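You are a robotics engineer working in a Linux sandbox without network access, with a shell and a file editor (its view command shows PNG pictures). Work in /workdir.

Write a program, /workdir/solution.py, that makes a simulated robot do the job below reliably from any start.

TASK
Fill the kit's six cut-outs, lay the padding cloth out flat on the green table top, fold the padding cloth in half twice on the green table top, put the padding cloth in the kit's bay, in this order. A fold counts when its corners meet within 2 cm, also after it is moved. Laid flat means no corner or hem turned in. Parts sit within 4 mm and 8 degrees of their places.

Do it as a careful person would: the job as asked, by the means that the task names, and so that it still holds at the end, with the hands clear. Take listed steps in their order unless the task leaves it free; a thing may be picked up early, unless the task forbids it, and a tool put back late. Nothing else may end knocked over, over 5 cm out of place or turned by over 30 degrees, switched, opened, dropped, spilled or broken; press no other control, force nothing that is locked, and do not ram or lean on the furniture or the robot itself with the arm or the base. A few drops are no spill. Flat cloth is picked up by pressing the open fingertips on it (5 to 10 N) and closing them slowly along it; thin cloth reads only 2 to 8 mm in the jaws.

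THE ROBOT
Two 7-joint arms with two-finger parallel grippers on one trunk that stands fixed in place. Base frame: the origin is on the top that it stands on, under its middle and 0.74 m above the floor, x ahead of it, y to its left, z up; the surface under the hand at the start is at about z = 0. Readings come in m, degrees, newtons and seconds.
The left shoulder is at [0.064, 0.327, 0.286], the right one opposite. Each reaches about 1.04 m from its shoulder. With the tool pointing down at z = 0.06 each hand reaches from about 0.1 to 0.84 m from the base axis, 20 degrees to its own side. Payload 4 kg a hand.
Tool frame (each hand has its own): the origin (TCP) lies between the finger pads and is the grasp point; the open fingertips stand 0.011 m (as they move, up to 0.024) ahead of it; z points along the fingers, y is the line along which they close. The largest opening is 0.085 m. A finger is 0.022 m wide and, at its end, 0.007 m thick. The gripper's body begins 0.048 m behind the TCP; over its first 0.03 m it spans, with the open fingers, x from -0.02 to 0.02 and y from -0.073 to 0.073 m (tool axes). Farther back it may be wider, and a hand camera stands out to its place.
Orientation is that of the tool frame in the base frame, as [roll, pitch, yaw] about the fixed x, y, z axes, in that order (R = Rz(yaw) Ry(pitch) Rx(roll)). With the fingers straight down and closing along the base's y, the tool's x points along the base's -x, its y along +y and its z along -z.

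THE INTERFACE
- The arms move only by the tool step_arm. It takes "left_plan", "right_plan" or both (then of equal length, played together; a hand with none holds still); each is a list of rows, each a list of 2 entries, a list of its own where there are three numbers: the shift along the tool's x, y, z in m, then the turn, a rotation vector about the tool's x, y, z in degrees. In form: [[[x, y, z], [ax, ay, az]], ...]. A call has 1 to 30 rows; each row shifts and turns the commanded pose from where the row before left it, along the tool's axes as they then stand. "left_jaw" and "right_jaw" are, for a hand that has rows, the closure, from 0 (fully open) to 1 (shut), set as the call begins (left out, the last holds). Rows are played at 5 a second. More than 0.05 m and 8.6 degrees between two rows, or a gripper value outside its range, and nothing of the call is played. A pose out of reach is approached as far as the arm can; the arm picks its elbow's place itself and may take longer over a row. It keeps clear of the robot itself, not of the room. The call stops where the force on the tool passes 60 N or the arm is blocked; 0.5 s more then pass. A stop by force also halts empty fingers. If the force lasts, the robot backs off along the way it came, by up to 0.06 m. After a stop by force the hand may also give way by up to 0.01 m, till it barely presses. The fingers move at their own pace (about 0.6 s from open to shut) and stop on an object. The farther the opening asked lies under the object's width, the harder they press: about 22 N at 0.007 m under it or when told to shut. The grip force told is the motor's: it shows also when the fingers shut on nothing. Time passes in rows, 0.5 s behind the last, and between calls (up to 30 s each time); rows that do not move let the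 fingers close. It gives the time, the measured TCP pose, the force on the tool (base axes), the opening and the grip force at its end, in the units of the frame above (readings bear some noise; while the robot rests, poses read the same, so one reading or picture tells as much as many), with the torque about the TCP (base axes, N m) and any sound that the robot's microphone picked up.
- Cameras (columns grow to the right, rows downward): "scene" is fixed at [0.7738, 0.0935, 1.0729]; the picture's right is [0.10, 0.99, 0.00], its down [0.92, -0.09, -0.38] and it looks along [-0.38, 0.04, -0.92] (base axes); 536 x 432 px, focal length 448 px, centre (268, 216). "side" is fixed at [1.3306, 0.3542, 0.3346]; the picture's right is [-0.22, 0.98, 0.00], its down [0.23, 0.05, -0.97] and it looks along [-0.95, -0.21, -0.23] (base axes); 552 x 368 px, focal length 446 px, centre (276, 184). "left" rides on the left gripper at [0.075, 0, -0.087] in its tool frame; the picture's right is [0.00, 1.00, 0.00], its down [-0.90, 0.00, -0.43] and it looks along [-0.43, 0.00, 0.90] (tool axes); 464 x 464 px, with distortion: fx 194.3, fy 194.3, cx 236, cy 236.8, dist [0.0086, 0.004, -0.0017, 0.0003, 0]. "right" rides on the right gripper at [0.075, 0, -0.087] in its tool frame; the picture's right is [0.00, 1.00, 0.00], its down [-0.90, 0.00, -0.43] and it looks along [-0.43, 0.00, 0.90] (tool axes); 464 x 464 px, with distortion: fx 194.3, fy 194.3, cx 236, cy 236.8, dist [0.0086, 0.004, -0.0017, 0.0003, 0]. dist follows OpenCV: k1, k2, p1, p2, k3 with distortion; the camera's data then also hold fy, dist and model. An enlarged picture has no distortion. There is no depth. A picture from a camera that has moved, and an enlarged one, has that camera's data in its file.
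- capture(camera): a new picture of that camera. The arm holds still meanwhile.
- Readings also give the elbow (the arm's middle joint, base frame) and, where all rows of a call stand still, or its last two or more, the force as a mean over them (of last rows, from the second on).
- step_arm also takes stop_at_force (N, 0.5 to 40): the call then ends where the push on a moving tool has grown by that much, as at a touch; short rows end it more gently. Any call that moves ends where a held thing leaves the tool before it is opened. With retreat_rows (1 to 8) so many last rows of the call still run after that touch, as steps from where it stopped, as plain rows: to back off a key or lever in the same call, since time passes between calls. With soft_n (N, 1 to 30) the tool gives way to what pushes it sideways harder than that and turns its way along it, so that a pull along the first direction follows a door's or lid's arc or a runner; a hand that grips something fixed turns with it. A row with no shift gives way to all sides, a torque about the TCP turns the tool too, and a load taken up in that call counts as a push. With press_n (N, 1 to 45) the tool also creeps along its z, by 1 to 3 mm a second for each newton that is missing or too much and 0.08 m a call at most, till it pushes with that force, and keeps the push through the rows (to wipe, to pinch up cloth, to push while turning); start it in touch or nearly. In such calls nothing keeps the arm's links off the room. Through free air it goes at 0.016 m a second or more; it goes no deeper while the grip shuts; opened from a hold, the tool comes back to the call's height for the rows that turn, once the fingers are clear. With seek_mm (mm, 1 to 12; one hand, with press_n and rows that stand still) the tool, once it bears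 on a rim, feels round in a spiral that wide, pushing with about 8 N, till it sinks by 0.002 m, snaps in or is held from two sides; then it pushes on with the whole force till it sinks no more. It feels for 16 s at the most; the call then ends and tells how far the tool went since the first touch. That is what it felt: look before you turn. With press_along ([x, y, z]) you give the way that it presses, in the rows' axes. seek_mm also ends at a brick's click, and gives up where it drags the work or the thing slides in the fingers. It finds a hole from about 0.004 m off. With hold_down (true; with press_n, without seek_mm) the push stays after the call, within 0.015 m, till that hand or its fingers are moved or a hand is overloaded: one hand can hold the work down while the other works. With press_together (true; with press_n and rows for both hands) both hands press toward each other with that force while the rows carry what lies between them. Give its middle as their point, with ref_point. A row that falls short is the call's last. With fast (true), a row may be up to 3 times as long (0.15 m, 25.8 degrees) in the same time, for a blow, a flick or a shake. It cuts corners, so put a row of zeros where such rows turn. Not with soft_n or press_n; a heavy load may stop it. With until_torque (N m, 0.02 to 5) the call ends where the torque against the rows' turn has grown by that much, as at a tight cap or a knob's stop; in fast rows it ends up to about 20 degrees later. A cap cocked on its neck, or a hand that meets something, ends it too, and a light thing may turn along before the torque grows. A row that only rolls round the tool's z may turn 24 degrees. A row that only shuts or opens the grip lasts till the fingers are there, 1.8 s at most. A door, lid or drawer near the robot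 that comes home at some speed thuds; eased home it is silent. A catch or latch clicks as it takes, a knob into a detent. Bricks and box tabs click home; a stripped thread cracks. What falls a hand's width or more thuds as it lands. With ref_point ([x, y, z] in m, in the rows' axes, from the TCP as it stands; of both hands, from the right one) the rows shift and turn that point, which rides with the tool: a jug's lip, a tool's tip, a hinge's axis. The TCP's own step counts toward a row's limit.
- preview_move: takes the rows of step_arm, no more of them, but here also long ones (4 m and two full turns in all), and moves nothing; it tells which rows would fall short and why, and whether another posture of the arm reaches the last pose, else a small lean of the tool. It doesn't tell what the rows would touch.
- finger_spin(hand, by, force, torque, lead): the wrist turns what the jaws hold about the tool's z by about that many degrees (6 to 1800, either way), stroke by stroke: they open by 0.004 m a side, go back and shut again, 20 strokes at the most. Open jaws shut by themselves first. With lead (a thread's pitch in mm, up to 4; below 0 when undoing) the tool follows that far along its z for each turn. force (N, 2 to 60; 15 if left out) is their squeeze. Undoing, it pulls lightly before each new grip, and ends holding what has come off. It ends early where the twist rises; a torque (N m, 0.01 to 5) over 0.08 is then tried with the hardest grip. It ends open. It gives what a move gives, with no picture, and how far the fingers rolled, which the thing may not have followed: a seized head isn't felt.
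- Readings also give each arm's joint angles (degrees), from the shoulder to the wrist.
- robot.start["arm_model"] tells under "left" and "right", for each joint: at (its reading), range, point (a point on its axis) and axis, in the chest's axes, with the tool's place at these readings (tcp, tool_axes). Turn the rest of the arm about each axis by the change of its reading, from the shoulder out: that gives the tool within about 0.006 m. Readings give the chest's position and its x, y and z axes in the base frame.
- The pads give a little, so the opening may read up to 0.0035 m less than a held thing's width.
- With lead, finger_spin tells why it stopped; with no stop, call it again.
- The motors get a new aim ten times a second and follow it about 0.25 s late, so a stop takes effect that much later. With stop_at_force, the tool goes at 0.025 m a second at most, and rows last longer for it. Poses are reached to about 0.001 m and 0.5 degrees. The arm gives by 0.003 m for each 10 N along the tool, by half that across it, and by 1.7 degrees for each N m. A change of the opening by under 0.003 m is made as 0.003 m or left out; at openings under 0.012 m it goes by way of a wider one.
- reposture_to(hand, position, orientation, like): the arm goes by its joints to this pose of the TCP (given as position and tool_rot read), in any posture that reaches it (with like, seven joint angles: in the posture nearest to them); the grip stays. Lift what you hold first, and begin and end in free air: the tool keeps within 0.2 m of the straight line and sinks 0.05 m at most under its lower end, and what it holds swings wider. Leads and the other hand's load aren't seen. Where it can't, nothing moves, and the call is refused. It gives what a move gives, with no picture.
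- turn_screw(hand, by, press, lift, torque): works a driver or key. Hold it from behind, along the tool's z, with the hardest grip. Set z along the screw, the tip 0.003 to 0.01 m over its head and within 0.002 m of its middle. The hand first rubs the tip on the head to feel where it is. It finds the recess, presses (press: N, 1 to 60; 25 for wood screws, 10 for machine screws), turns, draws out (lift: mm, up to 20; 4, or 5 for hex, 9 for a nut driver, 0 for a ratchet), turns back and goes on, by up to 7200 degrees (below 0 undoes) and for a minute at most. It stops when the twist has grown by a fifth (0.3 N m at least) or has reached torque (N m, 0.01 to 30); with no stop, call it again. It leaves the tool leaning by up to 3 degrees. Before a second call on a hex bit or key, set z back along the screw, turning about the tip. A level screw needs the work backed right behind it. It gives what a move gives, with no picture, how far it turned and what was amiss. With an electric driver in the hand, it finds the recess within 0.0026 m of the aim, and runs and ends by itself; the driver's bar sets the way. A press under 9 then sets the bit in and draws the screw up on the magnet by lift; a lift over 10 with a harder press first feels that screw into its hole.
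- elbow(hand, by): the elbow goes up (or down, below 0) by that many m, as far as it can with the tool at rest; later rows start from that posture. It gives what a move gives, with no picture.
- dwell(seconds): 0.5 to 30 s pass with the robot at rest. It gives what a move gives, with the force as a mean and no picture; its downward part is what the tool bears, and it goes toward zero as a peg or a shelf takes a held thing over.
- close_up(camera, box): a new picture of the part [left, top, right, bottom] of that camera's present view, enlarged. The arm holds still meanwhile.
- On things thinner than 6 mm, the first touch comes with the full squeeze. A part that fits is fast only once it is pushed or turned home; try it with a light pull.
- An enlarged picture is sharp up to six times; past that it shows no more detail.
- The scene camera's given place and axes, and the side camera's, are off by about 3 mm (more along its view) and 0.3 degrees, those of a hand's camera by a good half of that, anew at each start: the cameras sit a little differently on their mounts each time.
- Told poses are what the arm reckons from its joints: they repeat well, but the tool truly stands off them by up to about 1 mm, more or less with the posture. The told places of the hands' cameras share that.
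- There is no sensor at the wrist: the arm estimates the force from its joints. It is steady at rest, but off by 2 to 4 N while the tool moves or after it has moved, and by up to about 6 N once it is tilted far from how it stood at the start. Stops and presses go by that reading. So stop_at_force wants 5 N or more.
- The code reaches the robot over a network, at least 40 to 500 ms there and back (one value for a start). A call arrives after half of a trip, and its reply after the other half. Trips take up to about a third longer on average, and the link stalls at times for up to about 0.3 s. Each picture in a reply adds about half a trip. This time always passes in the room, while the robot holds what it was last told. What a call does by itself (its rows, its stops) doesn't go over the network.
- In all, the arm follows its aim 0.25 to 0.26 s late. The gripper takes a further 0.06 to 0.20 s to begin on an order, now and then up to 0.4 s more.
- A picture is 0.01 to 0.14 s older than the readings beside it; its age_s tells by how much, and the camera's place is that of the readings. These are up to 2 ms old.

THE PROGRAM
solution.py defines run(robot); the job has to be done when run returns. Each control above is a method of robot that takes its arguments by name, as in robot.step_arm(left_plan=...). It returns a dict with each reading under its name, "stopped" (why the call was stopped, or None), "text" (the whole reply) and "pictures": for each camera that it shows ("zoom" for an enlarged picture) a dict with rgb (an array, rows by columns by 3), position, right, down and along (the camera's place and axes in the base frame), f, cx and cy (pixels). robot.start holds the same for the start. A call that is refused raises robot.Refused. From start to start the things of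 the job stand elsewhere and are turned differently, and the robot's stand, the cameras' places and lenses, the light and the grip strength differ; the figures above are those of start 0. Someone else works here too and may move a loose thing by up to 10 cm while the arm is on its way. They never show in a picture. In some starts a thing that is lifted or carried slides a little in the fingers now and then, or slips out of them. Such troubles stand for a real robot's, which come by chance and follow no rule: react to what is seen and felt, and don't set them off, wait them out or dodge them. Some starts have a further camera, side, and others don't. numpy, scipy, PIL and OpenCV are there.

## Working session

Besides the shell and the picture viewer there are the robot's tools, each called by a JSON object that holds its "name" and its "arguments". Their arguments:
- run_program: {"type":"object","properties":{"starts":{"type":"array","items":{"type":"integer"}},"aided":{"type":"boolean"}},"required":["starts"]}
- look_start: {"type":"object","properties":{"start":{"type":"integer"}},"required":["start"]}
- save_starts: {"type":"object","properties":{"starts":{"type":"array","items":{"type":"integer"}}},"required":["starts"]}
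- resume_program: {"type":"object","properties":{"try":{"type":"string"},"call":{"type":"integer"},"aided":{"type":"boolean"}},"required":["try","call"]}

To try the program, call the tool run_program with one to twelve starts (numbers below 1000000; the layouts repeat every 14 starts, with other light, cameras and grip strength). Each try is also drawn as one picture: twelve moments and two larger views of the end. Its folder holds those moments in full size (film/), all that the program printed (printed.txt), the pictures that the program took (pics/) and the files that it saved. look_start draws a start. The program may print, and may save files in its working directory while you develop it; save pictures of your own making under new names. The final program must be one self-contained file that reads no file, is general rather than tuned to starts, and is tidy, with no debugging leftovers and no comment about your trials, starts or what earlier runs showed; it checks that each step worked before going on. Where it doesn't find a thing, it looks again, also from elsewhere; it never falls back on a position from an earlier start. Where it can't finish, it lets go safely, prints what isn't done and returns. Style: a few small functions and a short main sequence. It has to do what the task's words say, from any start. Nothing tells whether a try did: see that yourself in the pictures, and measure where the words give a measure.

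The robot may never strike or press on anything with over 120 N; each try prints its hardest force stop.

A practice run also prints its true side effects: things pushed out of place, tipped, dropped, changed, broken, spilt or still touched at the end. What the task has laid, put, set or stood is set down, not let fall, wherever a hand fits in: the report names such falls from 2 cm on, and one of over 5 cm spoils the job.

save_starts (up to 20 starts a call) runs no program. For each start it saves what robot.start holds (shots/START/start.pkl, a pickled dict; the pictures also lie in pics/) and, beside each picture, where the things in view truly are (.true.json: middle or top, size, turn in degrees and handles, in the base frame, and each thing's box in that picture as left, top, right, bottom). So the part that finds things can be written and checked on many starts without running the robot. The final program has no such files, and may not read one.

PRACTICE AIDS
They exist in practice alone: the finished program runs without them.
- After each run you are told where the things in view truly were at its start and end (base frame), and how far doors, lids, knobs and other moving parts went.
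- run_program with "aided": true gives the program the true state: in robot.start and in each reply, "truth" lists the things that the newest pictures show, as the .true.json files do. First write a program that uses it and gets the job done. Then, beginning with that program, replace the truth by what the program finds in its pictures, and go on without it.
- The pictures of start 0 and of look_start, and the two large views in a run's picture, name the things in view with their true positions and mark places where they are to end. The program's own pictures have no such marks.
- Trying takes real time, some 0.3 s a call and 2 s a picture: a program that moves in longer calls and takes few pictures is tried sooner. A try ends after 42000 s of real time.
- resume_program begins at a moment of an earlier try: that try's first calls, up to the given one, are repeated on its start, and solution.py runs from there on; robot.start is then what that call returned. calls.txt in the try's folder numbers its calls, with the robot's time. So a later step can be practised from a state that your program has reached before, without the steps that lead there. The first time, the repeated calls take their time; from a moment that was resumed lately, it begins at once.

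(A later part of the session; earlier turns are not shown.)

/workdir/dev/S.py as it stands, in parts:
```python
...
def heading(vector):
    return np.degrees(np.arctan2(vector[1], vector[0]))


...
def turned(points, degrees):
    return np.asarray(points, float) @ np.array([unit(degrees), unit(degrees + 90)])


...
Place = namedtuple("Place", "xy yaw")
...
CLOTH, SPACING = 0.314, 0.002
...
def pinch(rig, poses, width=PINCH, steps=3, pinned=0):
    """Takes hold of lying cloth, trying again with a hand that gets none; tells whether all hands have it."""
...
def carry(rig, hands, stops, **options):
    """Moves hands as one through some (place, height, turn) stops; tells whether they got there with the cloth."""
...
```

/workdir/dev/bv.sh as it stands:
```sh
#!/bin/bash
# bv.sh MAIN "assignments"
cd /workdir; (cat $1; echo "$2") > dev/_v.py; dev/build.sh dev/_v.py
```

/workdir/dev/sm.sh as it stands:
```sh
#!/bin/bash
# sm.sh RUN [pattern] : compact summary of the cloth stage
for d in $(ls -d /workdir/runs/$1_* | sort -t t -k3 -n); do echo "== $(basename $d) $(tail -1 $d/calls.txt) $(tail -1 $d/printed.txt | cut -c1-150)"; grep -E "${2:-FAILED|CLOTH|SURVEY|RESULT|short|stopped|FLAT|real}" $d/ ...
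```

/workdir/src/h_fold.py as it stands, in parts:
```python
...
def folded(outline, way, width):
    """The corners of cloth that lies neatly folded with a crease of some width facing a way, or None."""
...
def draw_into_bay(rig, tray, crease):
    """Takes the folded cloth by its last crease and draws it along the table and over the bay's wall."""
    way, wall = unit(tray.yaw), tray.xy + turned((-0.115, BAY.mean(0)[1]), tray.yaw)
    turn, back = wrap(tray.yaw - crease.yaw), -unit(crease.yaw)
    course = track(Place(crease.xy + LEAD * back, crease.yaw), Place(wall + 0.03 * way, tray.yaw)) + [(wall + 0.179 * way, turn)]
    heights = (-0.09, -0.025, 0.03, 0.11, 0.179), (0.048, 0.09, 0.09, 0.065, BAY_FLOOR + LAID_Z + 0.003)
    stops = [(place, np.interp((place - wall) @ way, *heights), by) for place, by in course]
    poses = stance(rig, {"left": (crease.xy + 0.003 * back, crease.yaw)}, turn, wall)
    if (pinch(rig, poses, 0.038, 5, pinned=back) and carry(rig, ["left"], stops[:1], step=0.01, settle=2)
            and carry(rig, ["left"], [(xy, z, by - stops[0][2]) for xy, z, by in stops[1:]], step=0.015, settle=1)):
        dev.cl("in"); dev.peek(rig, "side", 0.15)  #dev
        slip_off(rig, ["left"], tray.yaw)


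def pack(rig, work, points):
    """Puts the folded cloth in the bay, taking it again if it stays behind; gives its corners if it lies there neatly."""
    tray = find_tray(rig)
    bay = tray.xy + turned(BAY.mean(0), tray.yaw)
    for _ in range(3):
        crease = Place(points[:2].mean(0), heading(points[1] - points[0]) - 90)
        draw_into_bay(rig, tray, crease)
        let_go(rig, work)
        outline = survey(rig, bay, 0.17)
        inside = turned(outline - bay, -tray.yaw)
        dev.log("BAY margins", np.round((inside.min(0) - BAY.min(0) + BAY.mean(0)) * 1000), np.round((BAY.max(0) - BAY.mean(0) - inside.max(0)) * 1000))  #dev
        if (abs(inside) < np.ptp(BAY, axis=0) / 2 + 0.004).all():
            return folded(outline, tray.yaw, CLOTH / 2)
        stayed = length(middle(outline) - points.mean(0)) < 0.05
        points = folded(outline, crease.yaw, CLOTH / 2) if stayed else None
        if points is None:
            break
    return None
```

```bash
cd /workdir; cat dev/vw.py; for r in runs/09[3]_* runs/086_*; do grep -B8 "BAY margins" $r/log.txt | grep -E "pinched \[|BAY|# in" | cut -c1-120 | sed "s/^/$(basename $r) /"; done
```

```text
# vw.py COLS SIZE [tags] run...   montage of kept cloth views
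import sys; sys.path.insert(0,'/workdir/dev')
from S import *
import glob,os
def tile(r,size,name):
    if r['tag']=='peek':
        im=np.asarray(r['pic']['rgb']); h,w=im.shape[:2]; k=size/max(h,w); o=np.zeros((size,size,3),np.uint8); im=cv2.resize(im,(int(w*k),int(h*k)),interpolation=cv2.INTER_AREA); o[:im.shape[0],:im.shape[1]]=im
    else:
        p=Picture(r['pic']); c=r['c']; half=r['half']
        if r.get('outline') is not None and os.environ.get('FIT','1')=='1':
            c=middle(r['outline']); half=length(r['outline']-c).max()+0.025
        g=np.dstack(np.meshgrid(np.arange(size),np.arange(size)))*(2*half/size)-half
        xy=c+np.dstack([g[...,1],g[...,0]])   # x down, y right
        o=np.exp(np.nan_to_num(p.colours(raised(xy,r.get('z',0.002)),0.4))); o=np.clip(o*215/np.percentile(o[...,0],97),0,255).astype(np.uint8).copy()
        px=lambda q:tuple(np.round((np.array(q[:2])-c+half)[::-1]*size/2/half).astype(int).tolist())
        if r.get('outline') is not None and os.environ.get('OUT','1')=='1':
            for q in r['outline'][::4]: cv2.circle(o,px(q),0,(0,0,255),-1)
            for k in corners(r['outline']): cv2.circle(o,px(k.tip),2,(0,255,255),-1)
        for t in r['truth'] or []:
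            if t['name']=='padding cloth':
                for i,q in enumerate(t['own_corners']): cv2.circle(o,px(q),1,(255,0,0),-1); cv2.putText(o,str(i),px(q),0,0.4,(255,0,0),1)
    cv2.putText(o,'%s t%d'%(name,r['reading']['time']),(2,11),0,0.4,(255,255,255),1); return o
cols,size,tags=int(sys.argv[1]),int(sys.argv[2]),sys.argv[3].split(',')
T=[]
for a in sys.argv[4:]:
    a,_,sl=a.partition('@')
    for d in sorted(glob.glob('/workdir/runs/'+a),key=lambda d:(d.split('_start')[0],int(d.split('start')[-1]))):
        L=[r for r in dev.load(d) if r['tag'] in tags]
        if sl: L=eval('L[%s]'%sl); L=L if isinstance(L,list) else [L]
        T+=[tile(r,size,d.split('start')[-1]) for r in L]
        if os.environ.get('ROW'): T+=[T[0]*0]*(-len(T)%cols)
T+=[T[0]*0]*(-len(T)%cols)
dev.save('/workdir/dev/m1.png',np.vstack([np.hstack(T[i:i+cols]) for i in range(0,len(T),cols)]))
093_start0  1129   pinched [[left 0.0052 21.9 0.0277 [0.3258 0.0312] 226.2]]
093_start0  1140   # in (566 -49 8) (564 -50 10) (559 -46 13) (569 -54 29) open 0.24 top 0.032 sides [3 7 20 22] diag [9 20]
093_start0  1153 BAY margins [22. 20.] [28. 22.]
093_start10  1173   pinched [[left 0.004 41.9 0.0277 [0.3203 0.0322] 222.7]]
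093_start10  1183   # in (556 -53 11) (561 -59 26) (563 -51 5) (558 -57 10) open 0.25 top 0.031 sides [17 23 9 5] diag [9 17]
093_start10  1196 BAY margins [22. 18.] [27. 26.]
093_start2  1310   pinched [[left 0 20 0.0275 [0.3196 0.0312] 221.2]]
093_start2  1324   pinched [[left 0 19.6 0.0272 [0.3191 0.0311] 221.3]]
093_start2  1347 BAY margins [-378. -118.] [418. 151.]
093_start4  1509   pinched [[left 0.0064 4 0.0269 [0.3225 0.0379] 224.8]]
093_start4  1519   # in (564 -52 8) (574 -58 31) (570 -49 5) (565 -57 6) open 0.24 top 0.031 sides [26 28 9 5] diag [7 27]
093_start4  1531 BAY margins [27. 20.] [22. 20.]
093_start6  1074   pinched [[left 0.0041 42.6 0.0273 [ 0.3065 -0.0441] 270.4]]
093_start6  1086   # in (157 460 6) (154 461 5) (156 460 21) (159 459 15) open 0.24 top 0.03 sides [3 16 7 9] diag [15 11]
093_start6  1105 BAY margins [22. 16.] [26. 18.]
093_start8  1112   pinched [[left 0.0041 36.8 0.0277 [0.3224 0.0355] 223.8]]
093_start8  1123   # in (567 -52 5) (561 -59 7) (562 -56 18) (571 -48 5) open 0.25 top 0.034 sides [9 11 18 6] diag [14 15]
093_start8  1136 BAY margins [20. 14.] [24. 21.]
086_start1   899   pinched [[left 0.0044 32.9 0.0272 [0.3204 0.031 ] 224.9]]
086_start1   909   # in (564 -46 14) (562 -49 15) (569 -45 5) (561 -48 5) open 0.24 top 0.033 sides [3 12 8 9] diag [10 10]
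086_start1   920 BAY margins [22. 22.] [27. 23.]
086_start13  1122   pinched [[left 0.002 26.4 0.0273 [ 0.3989 -0.0482] 265.1]]
086_start13  1135   # in (239 476 8) (239 484 23) (239 471 17) (242 472 15) open 0.25 top 0.034 sides [17 14 4 9] diag [10 15]
086_start13  1148 BAY margins [19. 24.] [23. 12.]
086_start2  1738   pinched [[left 0.0047 24 0.0276 [0.3236 0.0328] 224.8]]
086_start2  1748   # in (566 -39 5) (563 -42 9) (559 -43 11) (561 -44 13) open 0.26 top 0.032 sides [6 4 3 11] diag [10 4]
086_start2  1760 BAY margins [24. 25.] [27. 18.]
086_start3   846   pinched [[left 0.0068 8.3 0.0279 [ 0.304  -0.0464] 270.4]]
086_start3   858   # in (149 472 6) (151 471 7) (155 462 8) (157 465 10) open 0.25 top 0.032 sides [2 10 4 11] diag [12 9]
086_start3   877 BAY margins [22. 15.] [24. 16.]
086_start7   916   pinched [[left 0.0068 5.2 0.0275 [0.3215 0.0372] 224.6]]
086_start7   926   # in (560 -57 5) (561 -57 8) (561 -52 12) (571 -53 5) open 0.26 top 0.028 sides [3 6 12 11] diag [8 10]
086_start7   938 BAY margins [20. 14.] [25. 23.]
086_start9  1296   pinched [[left 0.0068 9.3 0.0274 [0.3244 0.0346] 228.3]]
086_start9  1307   # in (560 -47 9) (560 -61 5) (566 -55 5) (564 -56 24) open 0.25 top 0.032 sides [15 8 19 18] diag [11 20]
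086_start9  1318 BAY margins [23. 10.] [26. 25.]
```

```bash
cd /workdir; python3 - <<'E'
p='src/h_fold.py'; s=open(p).read()
s=s.replace('''    if (pinch(rig, poses, 0.038, 5, pinned=back) and carry(rig, ["left"], stops[:1], step=0.01, settle=2)
            and carry(rig, ["left"], [(xy, z, by - stops[0][2]) for xy, z, by in stops[1:]], step=0.015, settle=1)):
''','''    if pinch(rig, poses, 0.038, 5, pinned=back) and carry(rig, ["left"], stops, step=0.015, settle=1):
''')
s=s.replace('''    for _ in range(3):
        crease = Place(points[:2].mean(0), heading(points[1] - points[0]) - 90)
        draw_into_bay(rig, tray, crease)
''','''    for shift in (0, 0), (0.005, 0.005), (-0.005, -0.005):
        facing = heading(points[1] - points[0]) - 90
        draw_into_bay(rig, tray, Place(points[:2].mean(0) + turned(shift, facing), facing))
''')
s=s.replace("folded(outline, crease.yaw, CLOTH / 2) if stayed","folded(outline, facing, CLOTH / 2) if stayed")
open(p,'w').write(s)
E
dev/bv.sh dev/x0.py "dev.LIMIT[0]=3000"; python3 -m pyflakes dev/S.py 2>/dev/null | head; cp -r src dev/src_095
```

```text
(no output)
```

{"name": "run_program", "arguments": {"starts": [28,29,30,31,32,33,34,35,36,37,38,41], "aided": true}}

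```text
start 28: the program ran to its end; ended at 3134 s after 1630 calls; force stops 0; side effects: none; picture: runs/095_start28/film.png
truly, at the start (base frame, m): lashing coil middle [0.396, -0.081, 0.013], turned -134.0 degrees; small cam buckle middle [0.424, 0.202, 0.01], turned -72.0 degrees; edge guard middle [0.487, 0.15, 0.018], turned -156.0 degrees; lashing coil middle [0.497, -0.009, 0.013], turned 40.0 degrees; small cam buckle middle [0.368, 0.095, 0.01], turned 47.0 degrees; edge guard middle [0.283, 0.094, 0.018], turned -145.0 degrees; padding cloth middle [0.198, -0.143, 0.019], its own corners [[0.172, -0.244, 0.007], [0.242, -0.173, 0.002], [0.282, -0.114, 0.001], [0.143, -0.092, 0.002]], 21% lying open; green table top top [0.276, 0.163, 0.0], turned 45.0 degrees; kit's bay top [0.54, 0.365, 0.004], turned 45.0 degrees; leaflet middle [0.362, 0.521, 0.133], turned 42.0 degrees; kit tray middle [0.594, 0.311, 0.012], turned 45.0 degrees
truly, at the end (base frame, m): lashing coil middle [0.598, 0.214, 0.029], turned -134.0 degrees; small cam buckle middle [0.649, 0.266, 0.026], turned 45.0 degrees; edge guard middle [0.745, 0.264, 0.034], turned 45.0 degrees; lashing coil middle [0.647, 0.165, 0.029], turned 10.0 degrees; small cam buckle middle [0.696, 0.217, 0.026], turned 45.0 degrees; edge guard middle [0.696, 0.312, 0.034], turned 45.0 degrees; padding cloth middle [0.346, 0.08, 0.002], its own corners [[0.124, 0.082, 0.003], [0.339, -0.131, 0.001], [0.566, 0.082, 0.001], [0.346, 0.277, 0.02]], 97% lying open; green table top top [0.276, 0.163, 0.0], turned 45.0 degrees; kit's bay top [0.54, 0.365, 0.004], turned 45.0 degrees; leaflet middle [0.354, 0.534, 0.133], turned 40.0 degrees; kit tray middle [0.594, 0.311, 0.012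], turned 45.0 degrees
Stopped because dev time limit. Not done: spreading, folding and packing the cloth.

start 29: the program ran to its end; ended at 1534 s after 803 calls; force stops 0; side effects: none; picture: runs/095_start29/film.png
truly, at the start (base frame, m): lashing coil middle [0.487, 0.115, 0.013], turned -172.0 degrees; small cam buckle middle [0.365, 0.107, 0.01], turned 15.0 degrees; edge guard middle [0.468, -0.074, 0.018], turned -124.0 degrees; lashing coil middle [0.368, 0.233, 0.013], turned 60.0 degrees; small cam buckle middle [0.398, 0.024, 0.01], turned 176.0 degrees; edge guard middle [0.591, 0.073, 0.018], turned -91.0 degrees; padding cloth middle [0.121, -0.167, 0.022], its own corners [[0.09, -0.264, 0.007], [0.153, -0.201, 0.002], [0.199, -0.129, 0.001], [0.06, -0.129, 0.001]], 19% lying open; green table top top [0.276, 0.163, 0.0], turned 45.0 degrees; kit's bay top [0.54, 0.365, 0.004], turned 45.0 degrees; leaflet middle [0.343, 0.51, 0.133], turned 50.0 degrees; kit tray middle [0.594, 0.311, 0.012], turned 45.0 degrees
truly, at the end (base frame, m): lashing coil middle [0.598, 0.213, 0.029], turned 158.0 degrees; small cam buckle middle [0.649, 0.264, 0.026], turned 45.0 degrees; edge guard middle [0.696, 0.313, 0.034], turned 45.0 degrees; lashing coil middle [0.645, 0.165, 0.029], turned 31.0 degrees; small cam buckle middle [0.697, 0.217, 0.026], turned 45.0 degrees; edge guard middle [0.746, 0.265, 0.034], turned 45.0 degrees; padding cloth middle [0.535, 0.354, 0.008], its own corners [[0.433, 0.337, 0.005], [0.435, 0.342, 0.011], [0.429, 0.335, 0.007], [0.432, 0.333, 0.006]], 26% lying open; green table top top [0.276, 0.163, 0.0], turned 45.0 degrees; kit's bay top [0.54, 0.365, 0.004], turned 45.0 degrees;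 leaflet middle [0.338, 0.516, 0.133], turned 48.0 degrees; kit tray middle [0.594, 0.311, 0.012], turned 45.0 degrees

start 30: the program ran to its end; ended at 3047 s after 1441 calls; force stops 0; side effects: none; picture: runs/095_start30/film.png
truly, at the start (base frame, m): lashing coil middle [0.272, -0.099, 0.013], turned 132.0 degrees; small cam buckle middle [0.404, 0.258, 0.01], turned -103.0 degrees; edge guard middle [0.597, 0.06, 0.018], turned 175.0 degrees; lashing coil middle [0.449, 0.038, 0.013], turned 61.0 degrees; small cam buckle middle [0.395, 0.136, 0.01], turned -174.0 degrees; edge guard middle [0.478, -0.057, 0.018], turned -68.0 degrees; padding cloth middle [0.146, -0.069, 0.023], its own corners [[0.087, -0.166, 0.008], [0.177, -0.104, 0.009], [0.257, -0.032, 0.001], [0.088, -0.024, 0.001]], 24% lying open; green table top top [0.276, 0.163, 0.0], turned 45.0 degrees; kit's bay top [0.54, 0.365, 0.004], turned 45.0 degrees; leaflet middle [0.322, 0.477, 0.133], turned 43.0 degrees; kit tray middle [0.594, 0.311, 0.012], turned 45.0 degrees
truly, at the end (base frame, m): lashing coil middle [0.598, 0.214, 0.029], turned 102.0 degrees; small cam buckle middle [0.649, 0.265, 0.026], turned 45.0 degrees; edge guard middle [0.746, 0.264, 0.034], turned 45.0 degrees; lashing coil middle [0.645, 0.165, 0.029], turned -15.0 degrees; small cam buckle middle [0.697, 0.216, 0.026], turned 45.0 degrees; edge guard middle [0.697, 0.313, 0.034], turned 45.0 degrees; padding cloth middle [0.33, 0.007, 0.007], its own corners [[0.436, -0.008, 0.015], [0.302, -0.181, 0.001], [0.455, 0.01, 0.003], [0.253, 0.203, 0.023]], 52% lying open; green table top top [0.276, 0.163, 0.0], turned 45.0 degrees; kit's bay top [0.54, 0.365, 0.004], turned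 45.0 degrees; leaflet middle [0.316, 0.487, 0.133], turned 41.0 degrees; kit tray middle [0.594, 0.311, 0.012], turned 45.0 degrees
Stopped because dev time limit. Not done: spreading, folding and packing the cloth.

start 31: the program ran to its end; ended at 2960 s after 1463 calls; force stops 0; side effects: none; picture: runs/095_start31/film.png
truly, at the start (base frame, m): lashing coil middle [0.368, 0.213, 0.013], turned -141.0 degrees; small cam buckle middle [0.326, 0.369, 0.01], turned 124.0 degrees; edge guard middle [0.485, 0.094, 0.018], turned -43.0 degrees; lashing coil middle [0.118, 0.136, 0.013], turned 160.0 degrees; small cam buckle middle [0.196, 0.33, 0.01], turned -97.0 degrees; edge guard middle [0.476, 0.227, 0.018], turned 156.0 degrees; padding cloth middle [0.261, -0.113, 0.018], its own corners [[0.325, -0.204, 0.004], [0.312, -0.101, 0.001], [0.286, -0.021, 0.001], [0.169, -0.121, 0.002]], 22% lying open; green table top top [0.18, 0.21, 0.0], turned 90.0 degrees; kit's bay top [0.224, 0.54, 0.004], turned 90.0 degrees; kit tray middle [0.3, 0.54, 0.012], turned 90.0 degrees
truly, at the end (base frame, m): lashing coil middle [0.439, 0.475, 0.029], turned -170.0 degrees; small cam buckle middle [0.439, 0.547, 0.026], turned 90.0 degrees; edge guard middle [0.372, 0.615, 0.034], turned 90.0 degrees; lashing coil middle [0.373, 0.475, 0.029], turned -110.0 degrees; small cam buckle middle [0.371, 0.546, 0.026], turned 90.0 degrees; edge guard middle [0.439, 0.615, 0.034], turned 90.0 degrees; padding cloth middle [0.219, 0.537, 0.009], its own corners [[0.145, 0.457, 0.005], [0.157, 0.454, 0.01], [0.146, 0.466, 0.005], [0.141, 0.471, 0.009]], 27% lying open; green table top top [0.18, 0.21, 0.0], turned 90.0 degrees; kit's bay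 top [0.224, 0.54, 0.004], turned 90.0 degrees; kit tray middle [0.3, 0.54, 0.012], turned 90.0 degrees

start 32: the program ran to its end; ended at 1493 s after 802 calls; force stops 0; side effects: none; picture: runs/095_start32/film.png
truly, at the start (base frame, m): lashing coil middle [0.509, 0.104, 0.013], turned 129.0 degrees; small cam buckle middle [0.34, 0.132, 0.01], turned -16.0 degrees; edge guard middle [0.486, -0.018, 0.018], turned 13.0 degrees; lashing coil middle [0.379, 0.256, 0.013], turned -100.0 degrees; small cam buckle middle [0.436, 0.079, 0.01], turned -143.0 degrees; edge guard middle [0.334, 0.036, 0.018], turned 63.0 degrees; padding cloth middle [0.167, -0.138, 0.021], its own corners [[0.11, -0.229, 0.006], [0.203, -0.184, 0.001], [0.263, -0.138, 0.001], [0.111, -0.067, 0.001]], 22% lying open; green table top top [0.276, 0.163, 0.0], turned 45.0 degrees; kit's bay top [0.54, 0.365, 0.004], turned 45.0 degrees; leaflet middle [0.396, 0.585, 0.133], turned 41.0 degrees; kit tray middle [0.594, 0.311, 0.012], turned 45.0 degrees
truly, at the end (base frame, m): lashing coil middle [0.646, 0.166, 0.029], turned 100.0 degrees; small cam buckle middle [0.65, 0.264, 0.026], turned 45.0 degrees; edge guard middle [0.746, 0.265, 0.034], turned 45.0 degrees; lashing coil middle [0.599, 0.214, 0.029], turned -129.0 degrees; small cam buckle middle [0.698, 0.216, 0.026], turned 45.0 degrees; edge guard middle [0.696, 0.314, 0.034], turned 45.0 degrees; padding cloth middle [0.54, 0.367, 0.008], its own corners [[0.438, 0.37, 0.005], [0.437, 0.365, 0.008], [0.433, 0.368, 0.01], [0.437, 0.367, 0.012]], 25% lying open; green table top top [0.276, 0.163, 0.0], turned 45.0 degrees; kit's bay top [0.54, 0.365, 0.004], turned 45.0 degrees; leaflet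 middle [0.396, 0.585, 0.133], turned 41.0 degrees; kit tray middle [0.594, 0.311, 0.012], turned 45.0 degrees

start 33: the program ran to its end; ended at 860 s after 463 calls; force stops 0; side effects: none; picture: runs/095_start33/film.png
truly, at the start (base frame, m): lashing coil middle [0.341, -0.062, 0.013], turned -38.0 degrees; small cam buckle middle [0.601, 0.069, 0.01], turned -159.0 degrees; edge guard middle [0.186, 0.062, 0.018], turned -162.0 degrees; lashing coil middle [0.351, 0.047, 0.013], turned -44.0 degrees; small cam buckle middle [0.403, 0.187, 0.01], turned -38.0 degrees; edge guard middle [0.447, 0.035, 0.018], turned 69.0 degrees; padding cloth middle [0.12, -0.141, 0.019], its own corners [[0.095, -0.249, 0.005], [0.162, -0.186, 0.002], [0.2, -0.114, 0.001], [0.063, -0.093, 0.001]], 23% lying open; green table top top [0.276, 0.163, 0.0], turned 45.0 degrees; kit's bay top [0.54, 0.365, 0.004], turned 45.0 degrees; leaflet middle [0.346, 0.546, 0.133], turned 43.0 degrees; kit tray middle [0.594, 0.311, 0.012], turned 45.0 degrees
truly, at the end (base frame, m): lashing coil middle [0.598, 0.212, 0.029], turned -37.0 degrees; small cam buckle middle [0.696, 0.216, 0.026], turned 45.0 degrees; edge guard middle [0.697, 0.313, 0.034], turned 44.0 degrees; lashing coil middle [0.646, 0.166, 0.029], turned -44.0 degrees; small cam buckle middle [0.649, 0.265, 0.026], turned 45.0 degrees; edge guard middle [0.746, 0.264, 0.034], turned 45.0 degrees; padding cloth middle [0.538, 0.365, 0.008], its own corners [[0.432, 0.363, 0.012], [0.435, 0.364, 0.005], [0.432, 0.361, 0.007], [0.434, 0.36, 0.012]], 26% lying open; green table top top [0.276, 0.163, 0.0], turned 45.0 degrees; kit's bay top [0.54, 0.365, 0.004], turned 45.0 degrees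; leaflet middle [0.346, 0.546, 0.133], turned 43.0 degrees; kit tray middle [0.594, 0.311, 0.012], turned 45.0 degrees

start 34: the program ran to its end; ended at 3160 s after 1574 calls; force stops 0; side effects: none; picture: runs/095_start34/film.png
truly, at the start (base frame, m): lashing coil middle [0.355, 0.203, 0.013], turned -131.0 degrees; small cam buckle middle [0.214, 0.258, 0.01], turned -112.0 degrees; edge guard middle [0.213, 0.154, 0.018], turned -160.0 degrees; lashing coil middle [0.459, 0.156, 0.013], turned 172.0 degrees; small cam buckle middle [0.32, 0.302, 0.01], turned 117.0 degrees; edge guard middle [0.236, 0.348, 0.018], turned 94.0 degrees; padding cloth middle [0.34, -0.082, 0.018], its own corners [[0.393, -0.167, 0.01], [0.397, -0.079, 0.001], [0.371, 0.002, 0.001], [0.249, -0.101, 0.001]], 23% lying open; green table top top [0.18, 0.21, 0.0], turned 90.0 degrees; kit's bay top [0.224, 0.54, 0.004], turned 90.0 degrees; kit tray middle [0.3, 0.54, 0.012], turned 90.0 degrees
truly, at the end (base frame, m): lashing coil middle [0.371, 0.474, 0.029], turned -132.0 degrees; small cam buckle middle [0.44, 0.546, 0.026], turned 90.0 degrees; edge guard middle [0.373, 0.613, 0.034], turned 90.0 degrees; lashing coil middle [0.44, 0.474, 0.029], turned -174.0 degrees; small cam buckle middle [0.372, 0.546, 0.026], turned 90.0 degrees; edge guard middle [0.44, 0.613, 0.034], turned 90.0 degrees; padding cloth middle [0.315, -0.004, 0.003], its own corners [[0.458, -0.175, 0.003], [0.45, 0.122, 0.001], [0.174, 0.158, 0.001], [0.178, -0.144, 0.008]], 95% lying open; green table top top [0.18, 0.21, 0.0], turned 90.0 degrees; kit's bay top [0.224, 0.54, 0.004], turned 90.0 degrees; kit tray middle [0.3, 0.54, 0.012], turned 90.0 degrees
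Stopped because dev time limit. Not done: spreading, folding and packing the cloth.

start 35: the program ran to its end; ended at 1159 s after 604 calls; force stops 0; side effects: lk cloth on the floor; picture: runs/095_start35/film.png
truly, at the start (base frame, m): lashing coil middle [0.572, 0.062, 0.013], turned 118.0 degrees; small cam buckle middle [0.273, 0.035, 0.01], turned -6.0 degrees; edge guard middle [0.44, 0.181, 0.018], turned 156.0 degrees; lashing coil middle [0.367, 0.122, 0.013], turned 69.0 degrees; small cam buckle middle [0.36, -0.013, 0.01], turned -59.0 degrees; edge guard middle [0.467, 0.093, 0.018], turned 22.0 degrees; padding cloth middle [0.186, -0.1, 0.019], its own corners [[0.198, -0.21, 0.009], [0.24, -0.13, 0.001], [0.261, -0.043, 0.001], [0.109, -0.061, 0.002]], 23% lying open; green table top top [0.276, 0.163, 0.0], turned 45.0 degrees; kit's bay top [0.54, 0.365, 0.004], turned 45.0 degrees; leaflet middle [0.293, 0.488, 0.133], turned 52.0 degrees; kit tray middle [0.594, 0.311, 0.012], turned 45.0 degrees
truly, at the end (base frame, m): lashing coil middle [0.647, 0.165, 0.029], turned 43.0 degrees; small cam buckle middle [0.649, 0.265, 0.026], turned 45.0 degrees; edge guard middle [0.697, 0.312, 0.034], turned 45.0 degrees; lashing coil middle [0.598, 0.214, 0.029], turned 9.0 degrees; small cam buckle middle [0.697, 0.217, 0.026], turned 46.0 degrees; edge guard middle [0.744, 0.265, 0.034], turned 46.0 degrees; padding cloth middle [0.562, -0.526, -0.721], its own corners [[0.629, -0.434, -0.722], [0.547, -0.557, -0.739], [0.49, -0.504, -0.728], [0.544, -0.568, -0.735]], 24% lying open; green table top top [0.276, 0.163, 0.0], turned 45.0 degrees; kit's bay top [0.54, 0.365, 0.004], turned 45.0 degrees; leaflet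 middle [0.302, 0.488, 0.133], turned 53.0 degrees; kit tray middle [0.594, 0.311, 0.012], turned 45.0 degrees
Stopped because the cloth was not found. Not done: spreading, folding and packing the cloth.

start 36: the program ran to its end; ended at 1871 s after 1001 calls; force stops 0; side effects: none; picture: runs/095_start36/film.png
truly, at the start (base frame, m): lashing coil middle [0.463, 0.028, 0.013], turned 35.0 degrees; small cam buckle middle [0.4, 0.174, 0.01], turned -170.0 degrees; edge guard middle [0.5, 0.13, 0.018], turned -56.0 degrees; lashing coil middle [0.373, 0.075, 0.013], turned 145.0 degrees; small cam buckle middle [0.381, -0.042, 0.01], turned 111.0 degrees; edge guard middle [0.583, 0.091, 0.018], turned -56.0 degrees; padding cloth middle [0.136, -0.145, 0.019], its own corners [[0.139, -0.246, 0.006], [0.188, -0.146, 0.001], [0.203, -0.087, 0.012], [0.084, -0.097, 0.001]], 20% lying open; green table top top [0.276, 0.163, 0.0], turned 45.0 degrees; kit's bay top [0.54, 0.365, 0.004], turned 45.0 degrees; leaflet middle [0.317, 0.495, 0.133], turned 45.0 degrees; kit tray middle [0.594, 0.311, 0.012], turned 45.0 degrees
truly, at the end (base frame, m): lashing coil middle [0.645, 0.165, 0.029], turned 19.0 degrees; small cam buckle middle [0.649, 0.264, 0.026], turned 45.0 degrees; edge guard middle [0.697, 0.311, 0.034], turned 45.0 degrees; lashing coil middle [0.598, 0.213, 0.029], turned 85.0 degrees; small cam buckle middle [0.697, 0.216, 0.026], turned 45.0 degrees; edge guard middle [0.745, 0.264, 0.034], turned 45.0 degrees; padding cloth middle [0.542, 0.369, 0.009], its own corners [[0.44, 0.366, 0.016], [0.443, 0.367, 0.011], [0.437, 0.369, 0.019], [0.441, 0.364, 0.019]], 26% lying open; green table top top [0.276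, 0.163, 0.0], turned 45.0 degrees; kit's bay top [0.54, 0.365, 0.004], turned 45.0 degrees; leaflet middle [0.317, 0.495, 0.133], turned 45.0 degrees; kit tray middle [0.594, 0.311, 0.012], turned 45.0 degrees

start 37: the program ran to its end; ended at 585 s after 345 calls; force stops 0; side effects: lk cloth on the floor; picture: runs/095_start37/film.png
truly, at the start (base frame, m): lashing coil middle [0.503, 0.079, 0.013], turned 40.0 degrees; small cam buckle middle [0.311, 0.114, 0.01], turned 154.0 degrees; edge guard middle [0.472, -0.031, 0.018], turned 153.0 degrees; lashing coil middle [0.284, 0.01, 0.013], turned 104.0 degrees; small cam buckle middle [0.399, -0.109, 0.01], turned -139.0 degrees; edge guard middle [0.481, 0.172, 0.018], turned 38.0 degrees; padding cloth middle [0.162, -0.167, 0.019], its own corners [[0.137, -0.269, 0.006], [0.202, -0.201, 0.001], [0.242, -0.104, 0.001], [0.064, -0.124, 0.001]], 25% lying open; green table top top [0.276, 0.163, 0.0], turned 45.0 degrees; kit's bay top [0.54, 0.365, 0.004], turned 45.0 degrees; leaflet middle [0.318, 0.511, 0.133], turned 49.0 degrees; kit tray middle [0.594, 0.311, 0.012], turned 45.0 degrees
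truly, at the end (base frame, m): lashing coil middle [0.646, 0.164, 0.029], turned -19.0 degrees; small cam buckle middle [0.649, 0.263, 0.026], turned 45.0 degrees; edge guard middle [0.698, 0.312, 0.034], turned 46.0 degrees; lashing coil middle [0.597, 0.213, 0.029], turned 119.0 degrees; small cam buckle middle [0.698, 0.216, 0.026], turned 45.0 degrees; edge guard middle [0.745, 0.264, 0.034], turned 45.0 degrees; padding cloth middle [0.564, -0.07, -0.734], its own corners [[0.742, -0.192, -0.739], [0.463, -0.14, -0.719], [0.398, 0.072, -0.739], [0.616, -0.118, -0.738]], 52% lying open; green table top top [0.276, 0.163, 0.0], turned 45.0 degrees; kit's bay top [0.54, 0.365, 0.004], turned 45.0 degrees; leaflet middle [0.318, 0.511, 0.133], turned 49.0 degrees; kit tray middle [0.594, 0.311, 0.012], turned 45.0 degrees
Stopped because the cloth was not found. Not done: spreading, folding and packing the cloth.

start 38: the program ran to its end; ended at 1375 s after 720 calls; force stops 0; side effects: none; picture: runs/095_start38/film.png
truly, at the start (base frame, m): lashing coil middle [0.393, 0.048, 0.013], turned -27.0 degrees; small cam buckle middle [0.545, 0.123, 0.01], turned 92.0 degrees; edge guard middle [0.252, -0.107, 0.018], turned -47.0 degrees; lashing coil middle [0.171, 0.151, 0.013], turned -49.0 degrees; small cam buckle middle [0.336, 0.121, 0.01], turned -166.0 degrees; edge guard middle [0.43, 0.223, 0.018], turned -177.0 degrees; padding cloth middle [0.153, -0.123, 0.023], its own corners [[0.11, -0.205, 0.009], [0.194, -0.164, 0.001], [0.25, -0.079, 0.03], [0.088, -0.075, 0.003]], 22% lying open; green table top top [0.276, 0.163, 0.0], turned 45.0 degrees; kit's bay top [0.54, 0.365, 0.004], turned 45.0 degrees; leaflet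 middle [0.359, 0.525, 0.133], turned 47.0 degrees; kit tray middle [0.594, 0.311, 0.012], turned 45.0 degrees
truly, at the end (base frame, m): lashing coil middle [0.647, 0.166, 0.029], turned -41.0 degrees; small cam buckle middle [0.648, 0.265, 0.026], turned 45.0 degrees; edge guard middle [0.698, 0.312, 0.034], turned 45.0 degrees; lashing coil middle [0.599, 0.214, 0.029], turned -50.0 degrees; small cam buckle middle [0.698, 0.216, 0.026], turned 45.0 degrees; edge guard middle [0.746, 0.264, 0.034], turned 45.0 degrees; padding cloth middle [0.54, 0.371, 0.008], its own corners [[0.432, 0.367, 0.012], [0.436, 0.369, 0.01], [0.436, 0.374, 0.005], [0.44, 0.372, 0.013]], 26% lying open; green table top top [0.276, 0.163, 0.0], turned 45.0 degrees; kit's bay top [0.54, 0.365, 0.004], turned 45.0 degrees; leaflet middle [0.359, 0.525, 0.133], turned 47.0 degrees; kit tray middle [0.594, 0.311, 0.012], turned 45.0 degrees

start 41: the program ran to its end; ended at 854 s after 453 calls; force stops 0; side effects: none; picture: runs/095_start41/film.png
truly, at the start (base frame, m): lashing coil middle [0.233, 0.25, 0.013], turned -151.0 degrees; small cam buckle middle [0.475, 0.165, 0.01], turned -175.0 degrees; edge guard middle [0.552, 0.05, 0.018], turned -114.0 degrees; lashing coil middle [0.566, 0.281, 0.013], turned -61.0 degrees; small cam buckle middle [0.467, 0.052, 0.01], turned -164.0 degrees; edge guard middle [0.382, 0.096, 0.018], turned -41.0 degrees; padding cloth middle [0.441, -0.08, 0.024], its own corners [[0.484, -0.185, 0.005], [0.497, -0.083, 0.001], [0.475, 0.017, 0.001], [0.378, -0.087, 0.001]], 20% lying open; green table top top [0.28, 0.21, 0.0], turned 90.0 degrees; kit's bay top [0.324, 0.54, 0.004], turned 90.0 degrees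; kit tray middle [0.4, 0.54, 0.012], turned 90.0 degrees; leaflet middle [0.09, 0.625, 0.133], turned 93.0 degrees
truly, at the end (base frame, m): lashing coil middle [0.472, 0.475, 0.029], turned -106.0 degrees; small cam buckle middle [0.54, 0.546, 0.026], turned 90.0 degrees; edge guard middle [0.54, 0.614, 0.034], turned 90.0 degrees; lashing coil middle [0.541, 0.475, 0.029], turned -62.0 degrees; small cam buckle middle [0.473, 0.546, 0.026], turned 89.0 degrees; edge guard middle [0.473, 0.615, 0.034], turned 90.0 degrees; padding cloth middle [0.316, 0.537, 0.008], its own corners [[0.242, 0.46, 0.007], [0.245, 0.462, 0.005], [0.243, 0.465, 0.005], [0.243, 0.471, 0.022]], 26% lying open; green table top top [0.28, 0.21, 0.0], turned 90.0 degrees; kit's bay top [0.324, 0.54, 0.004], turned 90.0 degrees; kit tray middle [0.4, 0.54, 0.012], turned 90.0 degrees
```

```bash
cd /workdir; dev/sm.sh 095 "FAILED|RESULT|FLAT" 100
```

```text
== 095_start28 1630 3134.4 s step_arm Stopped because dev time limit. Not done: spreading, folding and packing the cloth.
 3125 FAILED dev time limit
== 095_start29 803 1533.9 s step_arm 
 1354   # FLAT calls 704 open 1 top 0.012 sides [314 310 303 297] diag [443 421]
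 1416 RESULT fold1 [11 18]
 1494 RESULT fold2 max 12
 1531 RESULT fold2 max 11
== 095_start30 1441 3047.3 s step_arm Stopped because dev time limit. Not done: spreading, folding and packing the cloth.
 1038   # FLAT calls 491 open 1 top 0.011 sides [313 316 309 310] diag [445 437]
 1112 RESULT fold1 [13 13]
 1199 RESULT fold2 max 148
 1436   # FLAT calls 673 open 0.99 top 0.011 sides [313 312 303 308] diag [446 427]
 1508 RESULT fold1 [10 14]
 1593 RESULT fold2 max 87
 2141   # FLAT calls 994 open 0.99 top 0.009 sides [308 312 310 310] diag [445 432]
 2211 RESULT fold1 [5 15]
 2297 RESULT fold2 max 34
 2355 RESULT fold2 max 34
 2414 RESULT fold2 max 35
 2470 RESULT fold2 max 34
 3037 FAILED dev time limit
== 095_start31 1463 2960.1 s step_arm 
  934   # FLAT calls 470 open 0.98 top 0.014 sides [310 307 308 305] diag [433 437]
  996 RESULT fold1 [3 12]
 1077 RESULT fold2 max 114
 2096   # FLAT calls 1045 open 1 top 0.015 sides [311 279 313 306] diag [446 408]
 2159 RESULT fold1 [8 16]
 2237 RESULT fold2 max 15
 2291 RESULT fold2 max 16
 2762   # FLAT calls 1363 open 0.99 top 0.011 sides [311 313 308 311] diag [436 443]
 2824 RESULT fold1 [8 15]
 2902 RESULT fold2 max 22
 2955 RESULT fold2 max 23
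== 095_start32 801 1493.3 s step_arm 
 1305   # FLAT calls 702 open 0.99 top 0.014 sides [306 307 302 306] diag [443 421]
 1371 RESULT fold1 [7 16]
 1451 RESULT fold2 max 11
 1490 RESULT fold2 max 8
== 095_start33 463 859.9 s step_arm 
  671   # FLAT calls 364 open 0.98 top 0.015 sides [311 310 305 306] diag [432 439]
  732 RESULT fold1 [6 9]
  814 RESULT fold2 max 12
  857 RESULT fold2 max 8
== 095_start34 1574 3160.2 s step_arm Stopped because dev time limit. Not done: spreading, folding and packing the cloth.
  824   # FLAT calls 425 open 1 top 0.01 sides [313 312 314 311] diag [447 437]
  886 RESULT fold1 [9 11]
  964 RESULT fold2 max 101
 3148 FAILED dev time limit
== 095_start35 604 1158.9 s reposture_to Stopped because the cloth was not found. Not done: spreading, folding and packing the cloth.
 1135 FAILED the cloth was not found
== 095_start36 1001 1870.5 s step_arm 
  522   # FLAT calls 292 open 0.99 top 0.017 sides [306 314 313 306] diag [441 434]
  587 RESULT fold1 [15 15]
  669 RESULT fold2 max 20
  720 RESULT fold2 max 20
  768 RESULT fold2 max 21
 1678   # FLAT calls 901 open 0.99 top 0.011 sides [307 310 310 311] diag [442 433]
 1741 RESULT fold1 [10 13]
 1821 RESULT fold2 max 17
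 1867 RESULT fold2 max 10
== 095_start37 345 584.8 s step_arm Stopped because the cloth was not found. Not done: spreading, folding and packing the cloth.
  582 FAILED the cloth was not found
== 095_start38 720 1375.2 s step_arm 
  724   # FLAT calls 387 open 0.99 top 0.014 sides [316 314 314 308] diag [452 432]
  786 RESULT fold1 [17 23]
  864 RESULT fold2 max 26
 1184   # FLAT calls 621 open 0.97 top 0.02 sides [304 307 308 313] diag [446 425]
 1246 RESULT fold1 [7 11]
 1328 RESULT fold2 max 13
 1372 RESULT fold2 max 11
== 095_start41 453 854.2 s step_arm 
  665   # FLAT calls 353 open 0.99 top 0.017 sides [307 312 308 306] diag [442 430]
  724 RESULT fold1 [11 18]
  802 RESULT fold2 max 22
  850 RESULT fold2 max 19
```

```bash
cd /workdir; for r in 35 37; do echo == $r; tail -22 runs/095_start$r/log.txt | cut -c1-200; done
```

```text
== 35
 1030   pinched [[left 0.0024 29.1 0.0255 [ 0.3391 -0.1019] 85.6]]
 1030   # pinched (153 -325 2) (184 -75 9) (459 -37 3) (413 -332 23) open 0.89 top 0.023 sides [252 278 299 260] diag [419 345]
 1038   gap 0.0024
 1038   # hang (65 -406 421) (54 -415 189) (141 -350 38) (86 -388 174) open 0.12 top 0.441 sides [232 186 152 248] diag [394 44]
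 1044   # drawn (439 -33 23) (290 -153 16) (255 -285 12) (315 -167 5) open 0.41 top 0.044 sides [191 137 133 183] diag [312 31]
 1048 trailing [ 0.3875 -0.0173] 91.71 0.3265 c2@6mm [43.34 -48.37]
 1063   pressed [[right 0.0233 7.6 [ 0.0247 -0.1985]]]
 1070   pinched [[right 0.0024 29.3 0.0258 [0.3848 0.0119] 276.7]]
 1070   # pinched (432 -39 17) (291 -155 17) (258 -292 5) (316 -168 4) open 0.39 top 0.035 sides [183 141 137 174] diag [307 31]
 1076    short right 0.06532 [0.3323 0.31   0.44  ] 270 at [  0.3315   0.2449   0.4347 270.2963  -6.7252 -16.3747] [66.3 35.4 6.5 35.9 -5.6 91.3 27.7]
 1076   gap 0.0024
 1076   # hang (474 28 67) (441 -86 204) (389 -83 405) (443 -59 163) open 0.12 top 0.425 sides [181 208 249 134] diag [366 49]
 1077    short right 0.6022 [ 0.3323 -0.215   0.045 ] None at [  0.3315   0.2445   0.4343 270.3025  -6.7263 -16.2752] [66.3 35.4 6.5 35.9 -5.5 91.3 27.7]
 1077   # drawn (445 -11 58) (435 -98 206) (389 -83 405) (436 -75 163) open 0.11 top 0.424 sides [172 205 247 123] diag [359 49]
 1084    short left 0.1125 [0.3297 0.1299 0.29  ] 94.14 at [  0.4198   0.1944   0.3093 117.9008   0.5095  -0.7486] [-28 47.8 -101.5 91.5 46.8 98.4 -8.9]
 1087    short left 0.3821 [0.3902 0.05   0.05  ] 117.9 at [  0.3922   0.0535   0.4321 118.0859   9.6286  -5.1959] [14.2 34.6 -59.2 49.6 24.9 117.5 1.9]
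 1087    short right 0.3845 [0.3019 0.0999 0.05  ] 270.3 at [  0.3019   0.0998   0.4345 270.4      0.0014  -0.2   ] [63.5 26.5 6.6 48.4 -3.2 105 31.9]
 1094    short right 0.6272 [ 0.5526 -0.5049  0.36  ] 180 at [  0.3294   0.079    0.3085 258.1      0.0619   0.2936] [62.2 25.3 9.2 73.7 -3.8 81.6 24.8]
 1094 reposture right [62.2 25.3 9.2 73.7 -3.8 81.6 24.8]
 1135 FAILED the cloth was not found
 1155 reposture left [-43.1 38.3 -55.1 55.4 30.8 99 -0.3]
 1159 END real 2959
== 37
  468   # hang (565 -238 245) (414 -387 120) (334 -498 310) (397 -406 90) open 0.12 top 0.31 sides [246 234 247 283] diag [354 39]
  468   # laid (564 -237 245) (412 -385 120) (334 -498 310) (394 -402 90) open 0.12 top 0.31 sides [246 234 247 283] diag [354 39]
  492   # SURVEY area 0.28 (464 -95 3) (294 -178 14) (131 -340 1) (271 -190 1) open 0.3 top 0.035 sides [189 230 205 215] diag [414 29]
  492 hem cost 3.035
  492 take left [0.3597 0.001 ] 156.1 c3@65mm
  499   pressed [[left 0.0241 9.5 [-0.3051 -0.1922]]]
  505   pinched [[left 0.0024 22.9 0.0268 [0.3584 0.0001] 156.2]]
  505   # pinched (464 -116 3) (286 -191 12) (124 -354 6) (260 -196 1) open 0.29 top 0.033 sides [194 229 208 219] diag [414 29]
  512   gap 0.0024
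  512   # hang (86 -370 134) (68 -379 108) (59 -435 236) (62 -390 335) open 0.13 top 0.432 sides [33 140 109 203] diag [124 227]
  518   # drawn (302 -207 9) (264 -210 19) (311 -107 4) (395 -23 5) open 0.44 top 0.031 sides [40 114 119 206] diag [100 229]
  521 trailing [0.348  0.0287] 127.1 0.2774 c1@16mm [68.87 -58.26]
  535   pressed [[right 0.0229 6.8 [-0.198  -0.0285]]]
  542   pinched [[right 0.0012 22.4 0.0254 [0.343  0.0577] 278.2]]
  542   # pinched (287 -195 1) (259 -222 19) (305 -102 7) (394 -25 3) open 0.43 top 0.047 sides [43 130 117 201] diag [95 240]
  548   gap 0.0009
  548   # hang (469 -5 423) (459 -32 381) (496 -26 120) (416 -9 143) open 0.12 top 0.43 sides [51 264 84 285] diag [305 243]
  548   # drawn (469 -5 423) (459 -32 382) (489 -22 118) (413 -4 144) open 0.12 top 0.43 sides [50 266 82 285] diag [306 244]
  554    stopped: stopped in row 12 (right hand): the held thing left the tool; the commanded pose is now the measured one
  554 reposture right [25.4 41.6 -5.4 28.8 3.2 102.5 20.4]
  582 FAILED the cloth was not found
  585 END real 1573
```

```bash
cd /workdir; cat > dev/seq.py <<'E'
import sys,re,glob
for a in sys.argv[1:]:
  for d in sorted(glob.glob('/workdir/runs/'+a),key=lambda d:int(d.split('start')[-1])):
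    o=[]
    for l in open(d+'/log.txt'):
        if 'SURVEY' in l: o.append('%s[%s]'%(re.search(r'area 0?\.?([\d.]+)',l)[1],l.split()[0]) if len(o)%12==0 else re.search(r'area 0?\.?([\d.]+)',l)[1])
        elif re.search(r'\d hem \[',l): o.append('H')
        elif re.search(r'\d take ',l): o.append('T')
        elif 'trailing' in l: o.append('t')
        elif 'iron_corner' in l: o.append('i')
        elif 'unroll_corner' in l: o.append('u')
        elif 'stretched' in l: o.append('s')
        elif 'FLAT' in l: o.append('FLAT')
        elif 'RESULT' in l: o.append('<'+l.split('RESULT')[1].strip().replace(' max','')+'>')
        elif 'short' in l: o.append('!')
        elif 'stopped' in l: o.append('X')
    print(d.split('/')[-1],' '.join(o)); print()
E
python3 dev/seq.py '095_*'
```

```text
095_start28 X X 20 T t 45 H 72 H ! 65 T t t 41 H X 39 T t t 35 T t t 33 T t t 44 H 94 i i u i u i s s H ! 99 i u i u i s ! s H ! 99 i u i u ! s s s H 1.01 i u i u ! s s H 98[2212] i s i u i u i u T t t 58[2568] H 91 i i u i u i H 98 i u i u s s s H

095_start29 18[227] T t t 54 H 95 i u i u i s ! s ! s s s H 97 i u i u i s H 97 i i u i u i s s FLAT <fold1 [11 18]> ! <fold2 12> <fold2 11>

095_start30 23[360] T t 53 H 84 i u H 77 H 1.00 i u s s H 99 i s FLAT <fold1 [13 13]> <fold2 148> 33 T t 49 H 1.00 ! s s FLAT <fold1 [10 14]> <fold2 87> 30 T 23 T t t 43 H 82 H 82 H ! 99[2006] i i s s FLAT <fold1 [5 15]> <fold2 34> <fold2 34> <fold2 35> X <fold2 34> 27[2480] T 18 T t t 50 H 95 i T t t 35 T t t

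095_start31 ! ! X 22 T t t 51 T t 47 H 87[798] i s s i FLAT <fold1 [3 12]> <fold2 114> 31 T t t X 51 H 94 i s i u H 99 i u i i s H 97 i i u i u H X 99[1929] i u i s s FLAT <fold1 [8 16]> <fold2 15> X X <fold2 16> 25[2309] T 25 T 22 T t 53 H 96 i i s s ! s FLAT <fold1 [8 15]> <fold2 22> <fold2 23>

095_start32 22[247] T t t 52 T t t 53 H 90 i u H 97 i u i u i s s H ! X ! ! 98 ! i u s s H ! 1.00 i u i u s s FLAT <fold1 [7 16]> <fold2 11> <fold2 8>

095_start33 22[248] T t t 48 T t t 43 T t 58 H X 97 s FLAT <fold1 [6 9]> <fold2 12> <fold2 8>

095_start34 23[476] T X t t 58 T t 54 H 98 i s FLAT <fold1 [9 11]> <fold2 101> 30 T t t 56 H 90 i u i i ! ! X s s ! s H 99 i u i u i ! ! X s H 1.01 i i u i u i s s H 1.00 i i u i u H 99 i u i u T t t 48 H 52 T t t 49 H X 94 H 99 i u i u H 87 i u s H

095_start35 X X 22 T t t 52 H 87 i i u s i u H 98 H ! 98 i H 99 i H X 97 T t ! ! ! ! ! !

095_start36 19[245] T t t 58 H 99 i u s FLAT <fold1 [15 15]> <fold2 20> <fold2 20> <fold2 21> 26 T t t t 61 H 80 H 96[1100] i u i i s i s s s u i H 94 H ! 95 i ! u ! i ! s FLAT ! ! <fold1 [10 13]> <fold2 17> X <fold2 10>

095_start37 24[242] T t t 59 H X X 58 T t 28 T t X

095_start38 23[324] T t t 53 H 92 i u i u ! s s s FLAT <fold1 [17 23]> <fold2 26> 28 T t t 54 H 96[1061] i i u s FLAT <fold1 [7 11]> <fold2 13> <fold2 11>

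095_start41 18[378] T t t 54 H 97 i s s FLAT <fold1 [11 18]> <fold2 22> <fold2 19>
```

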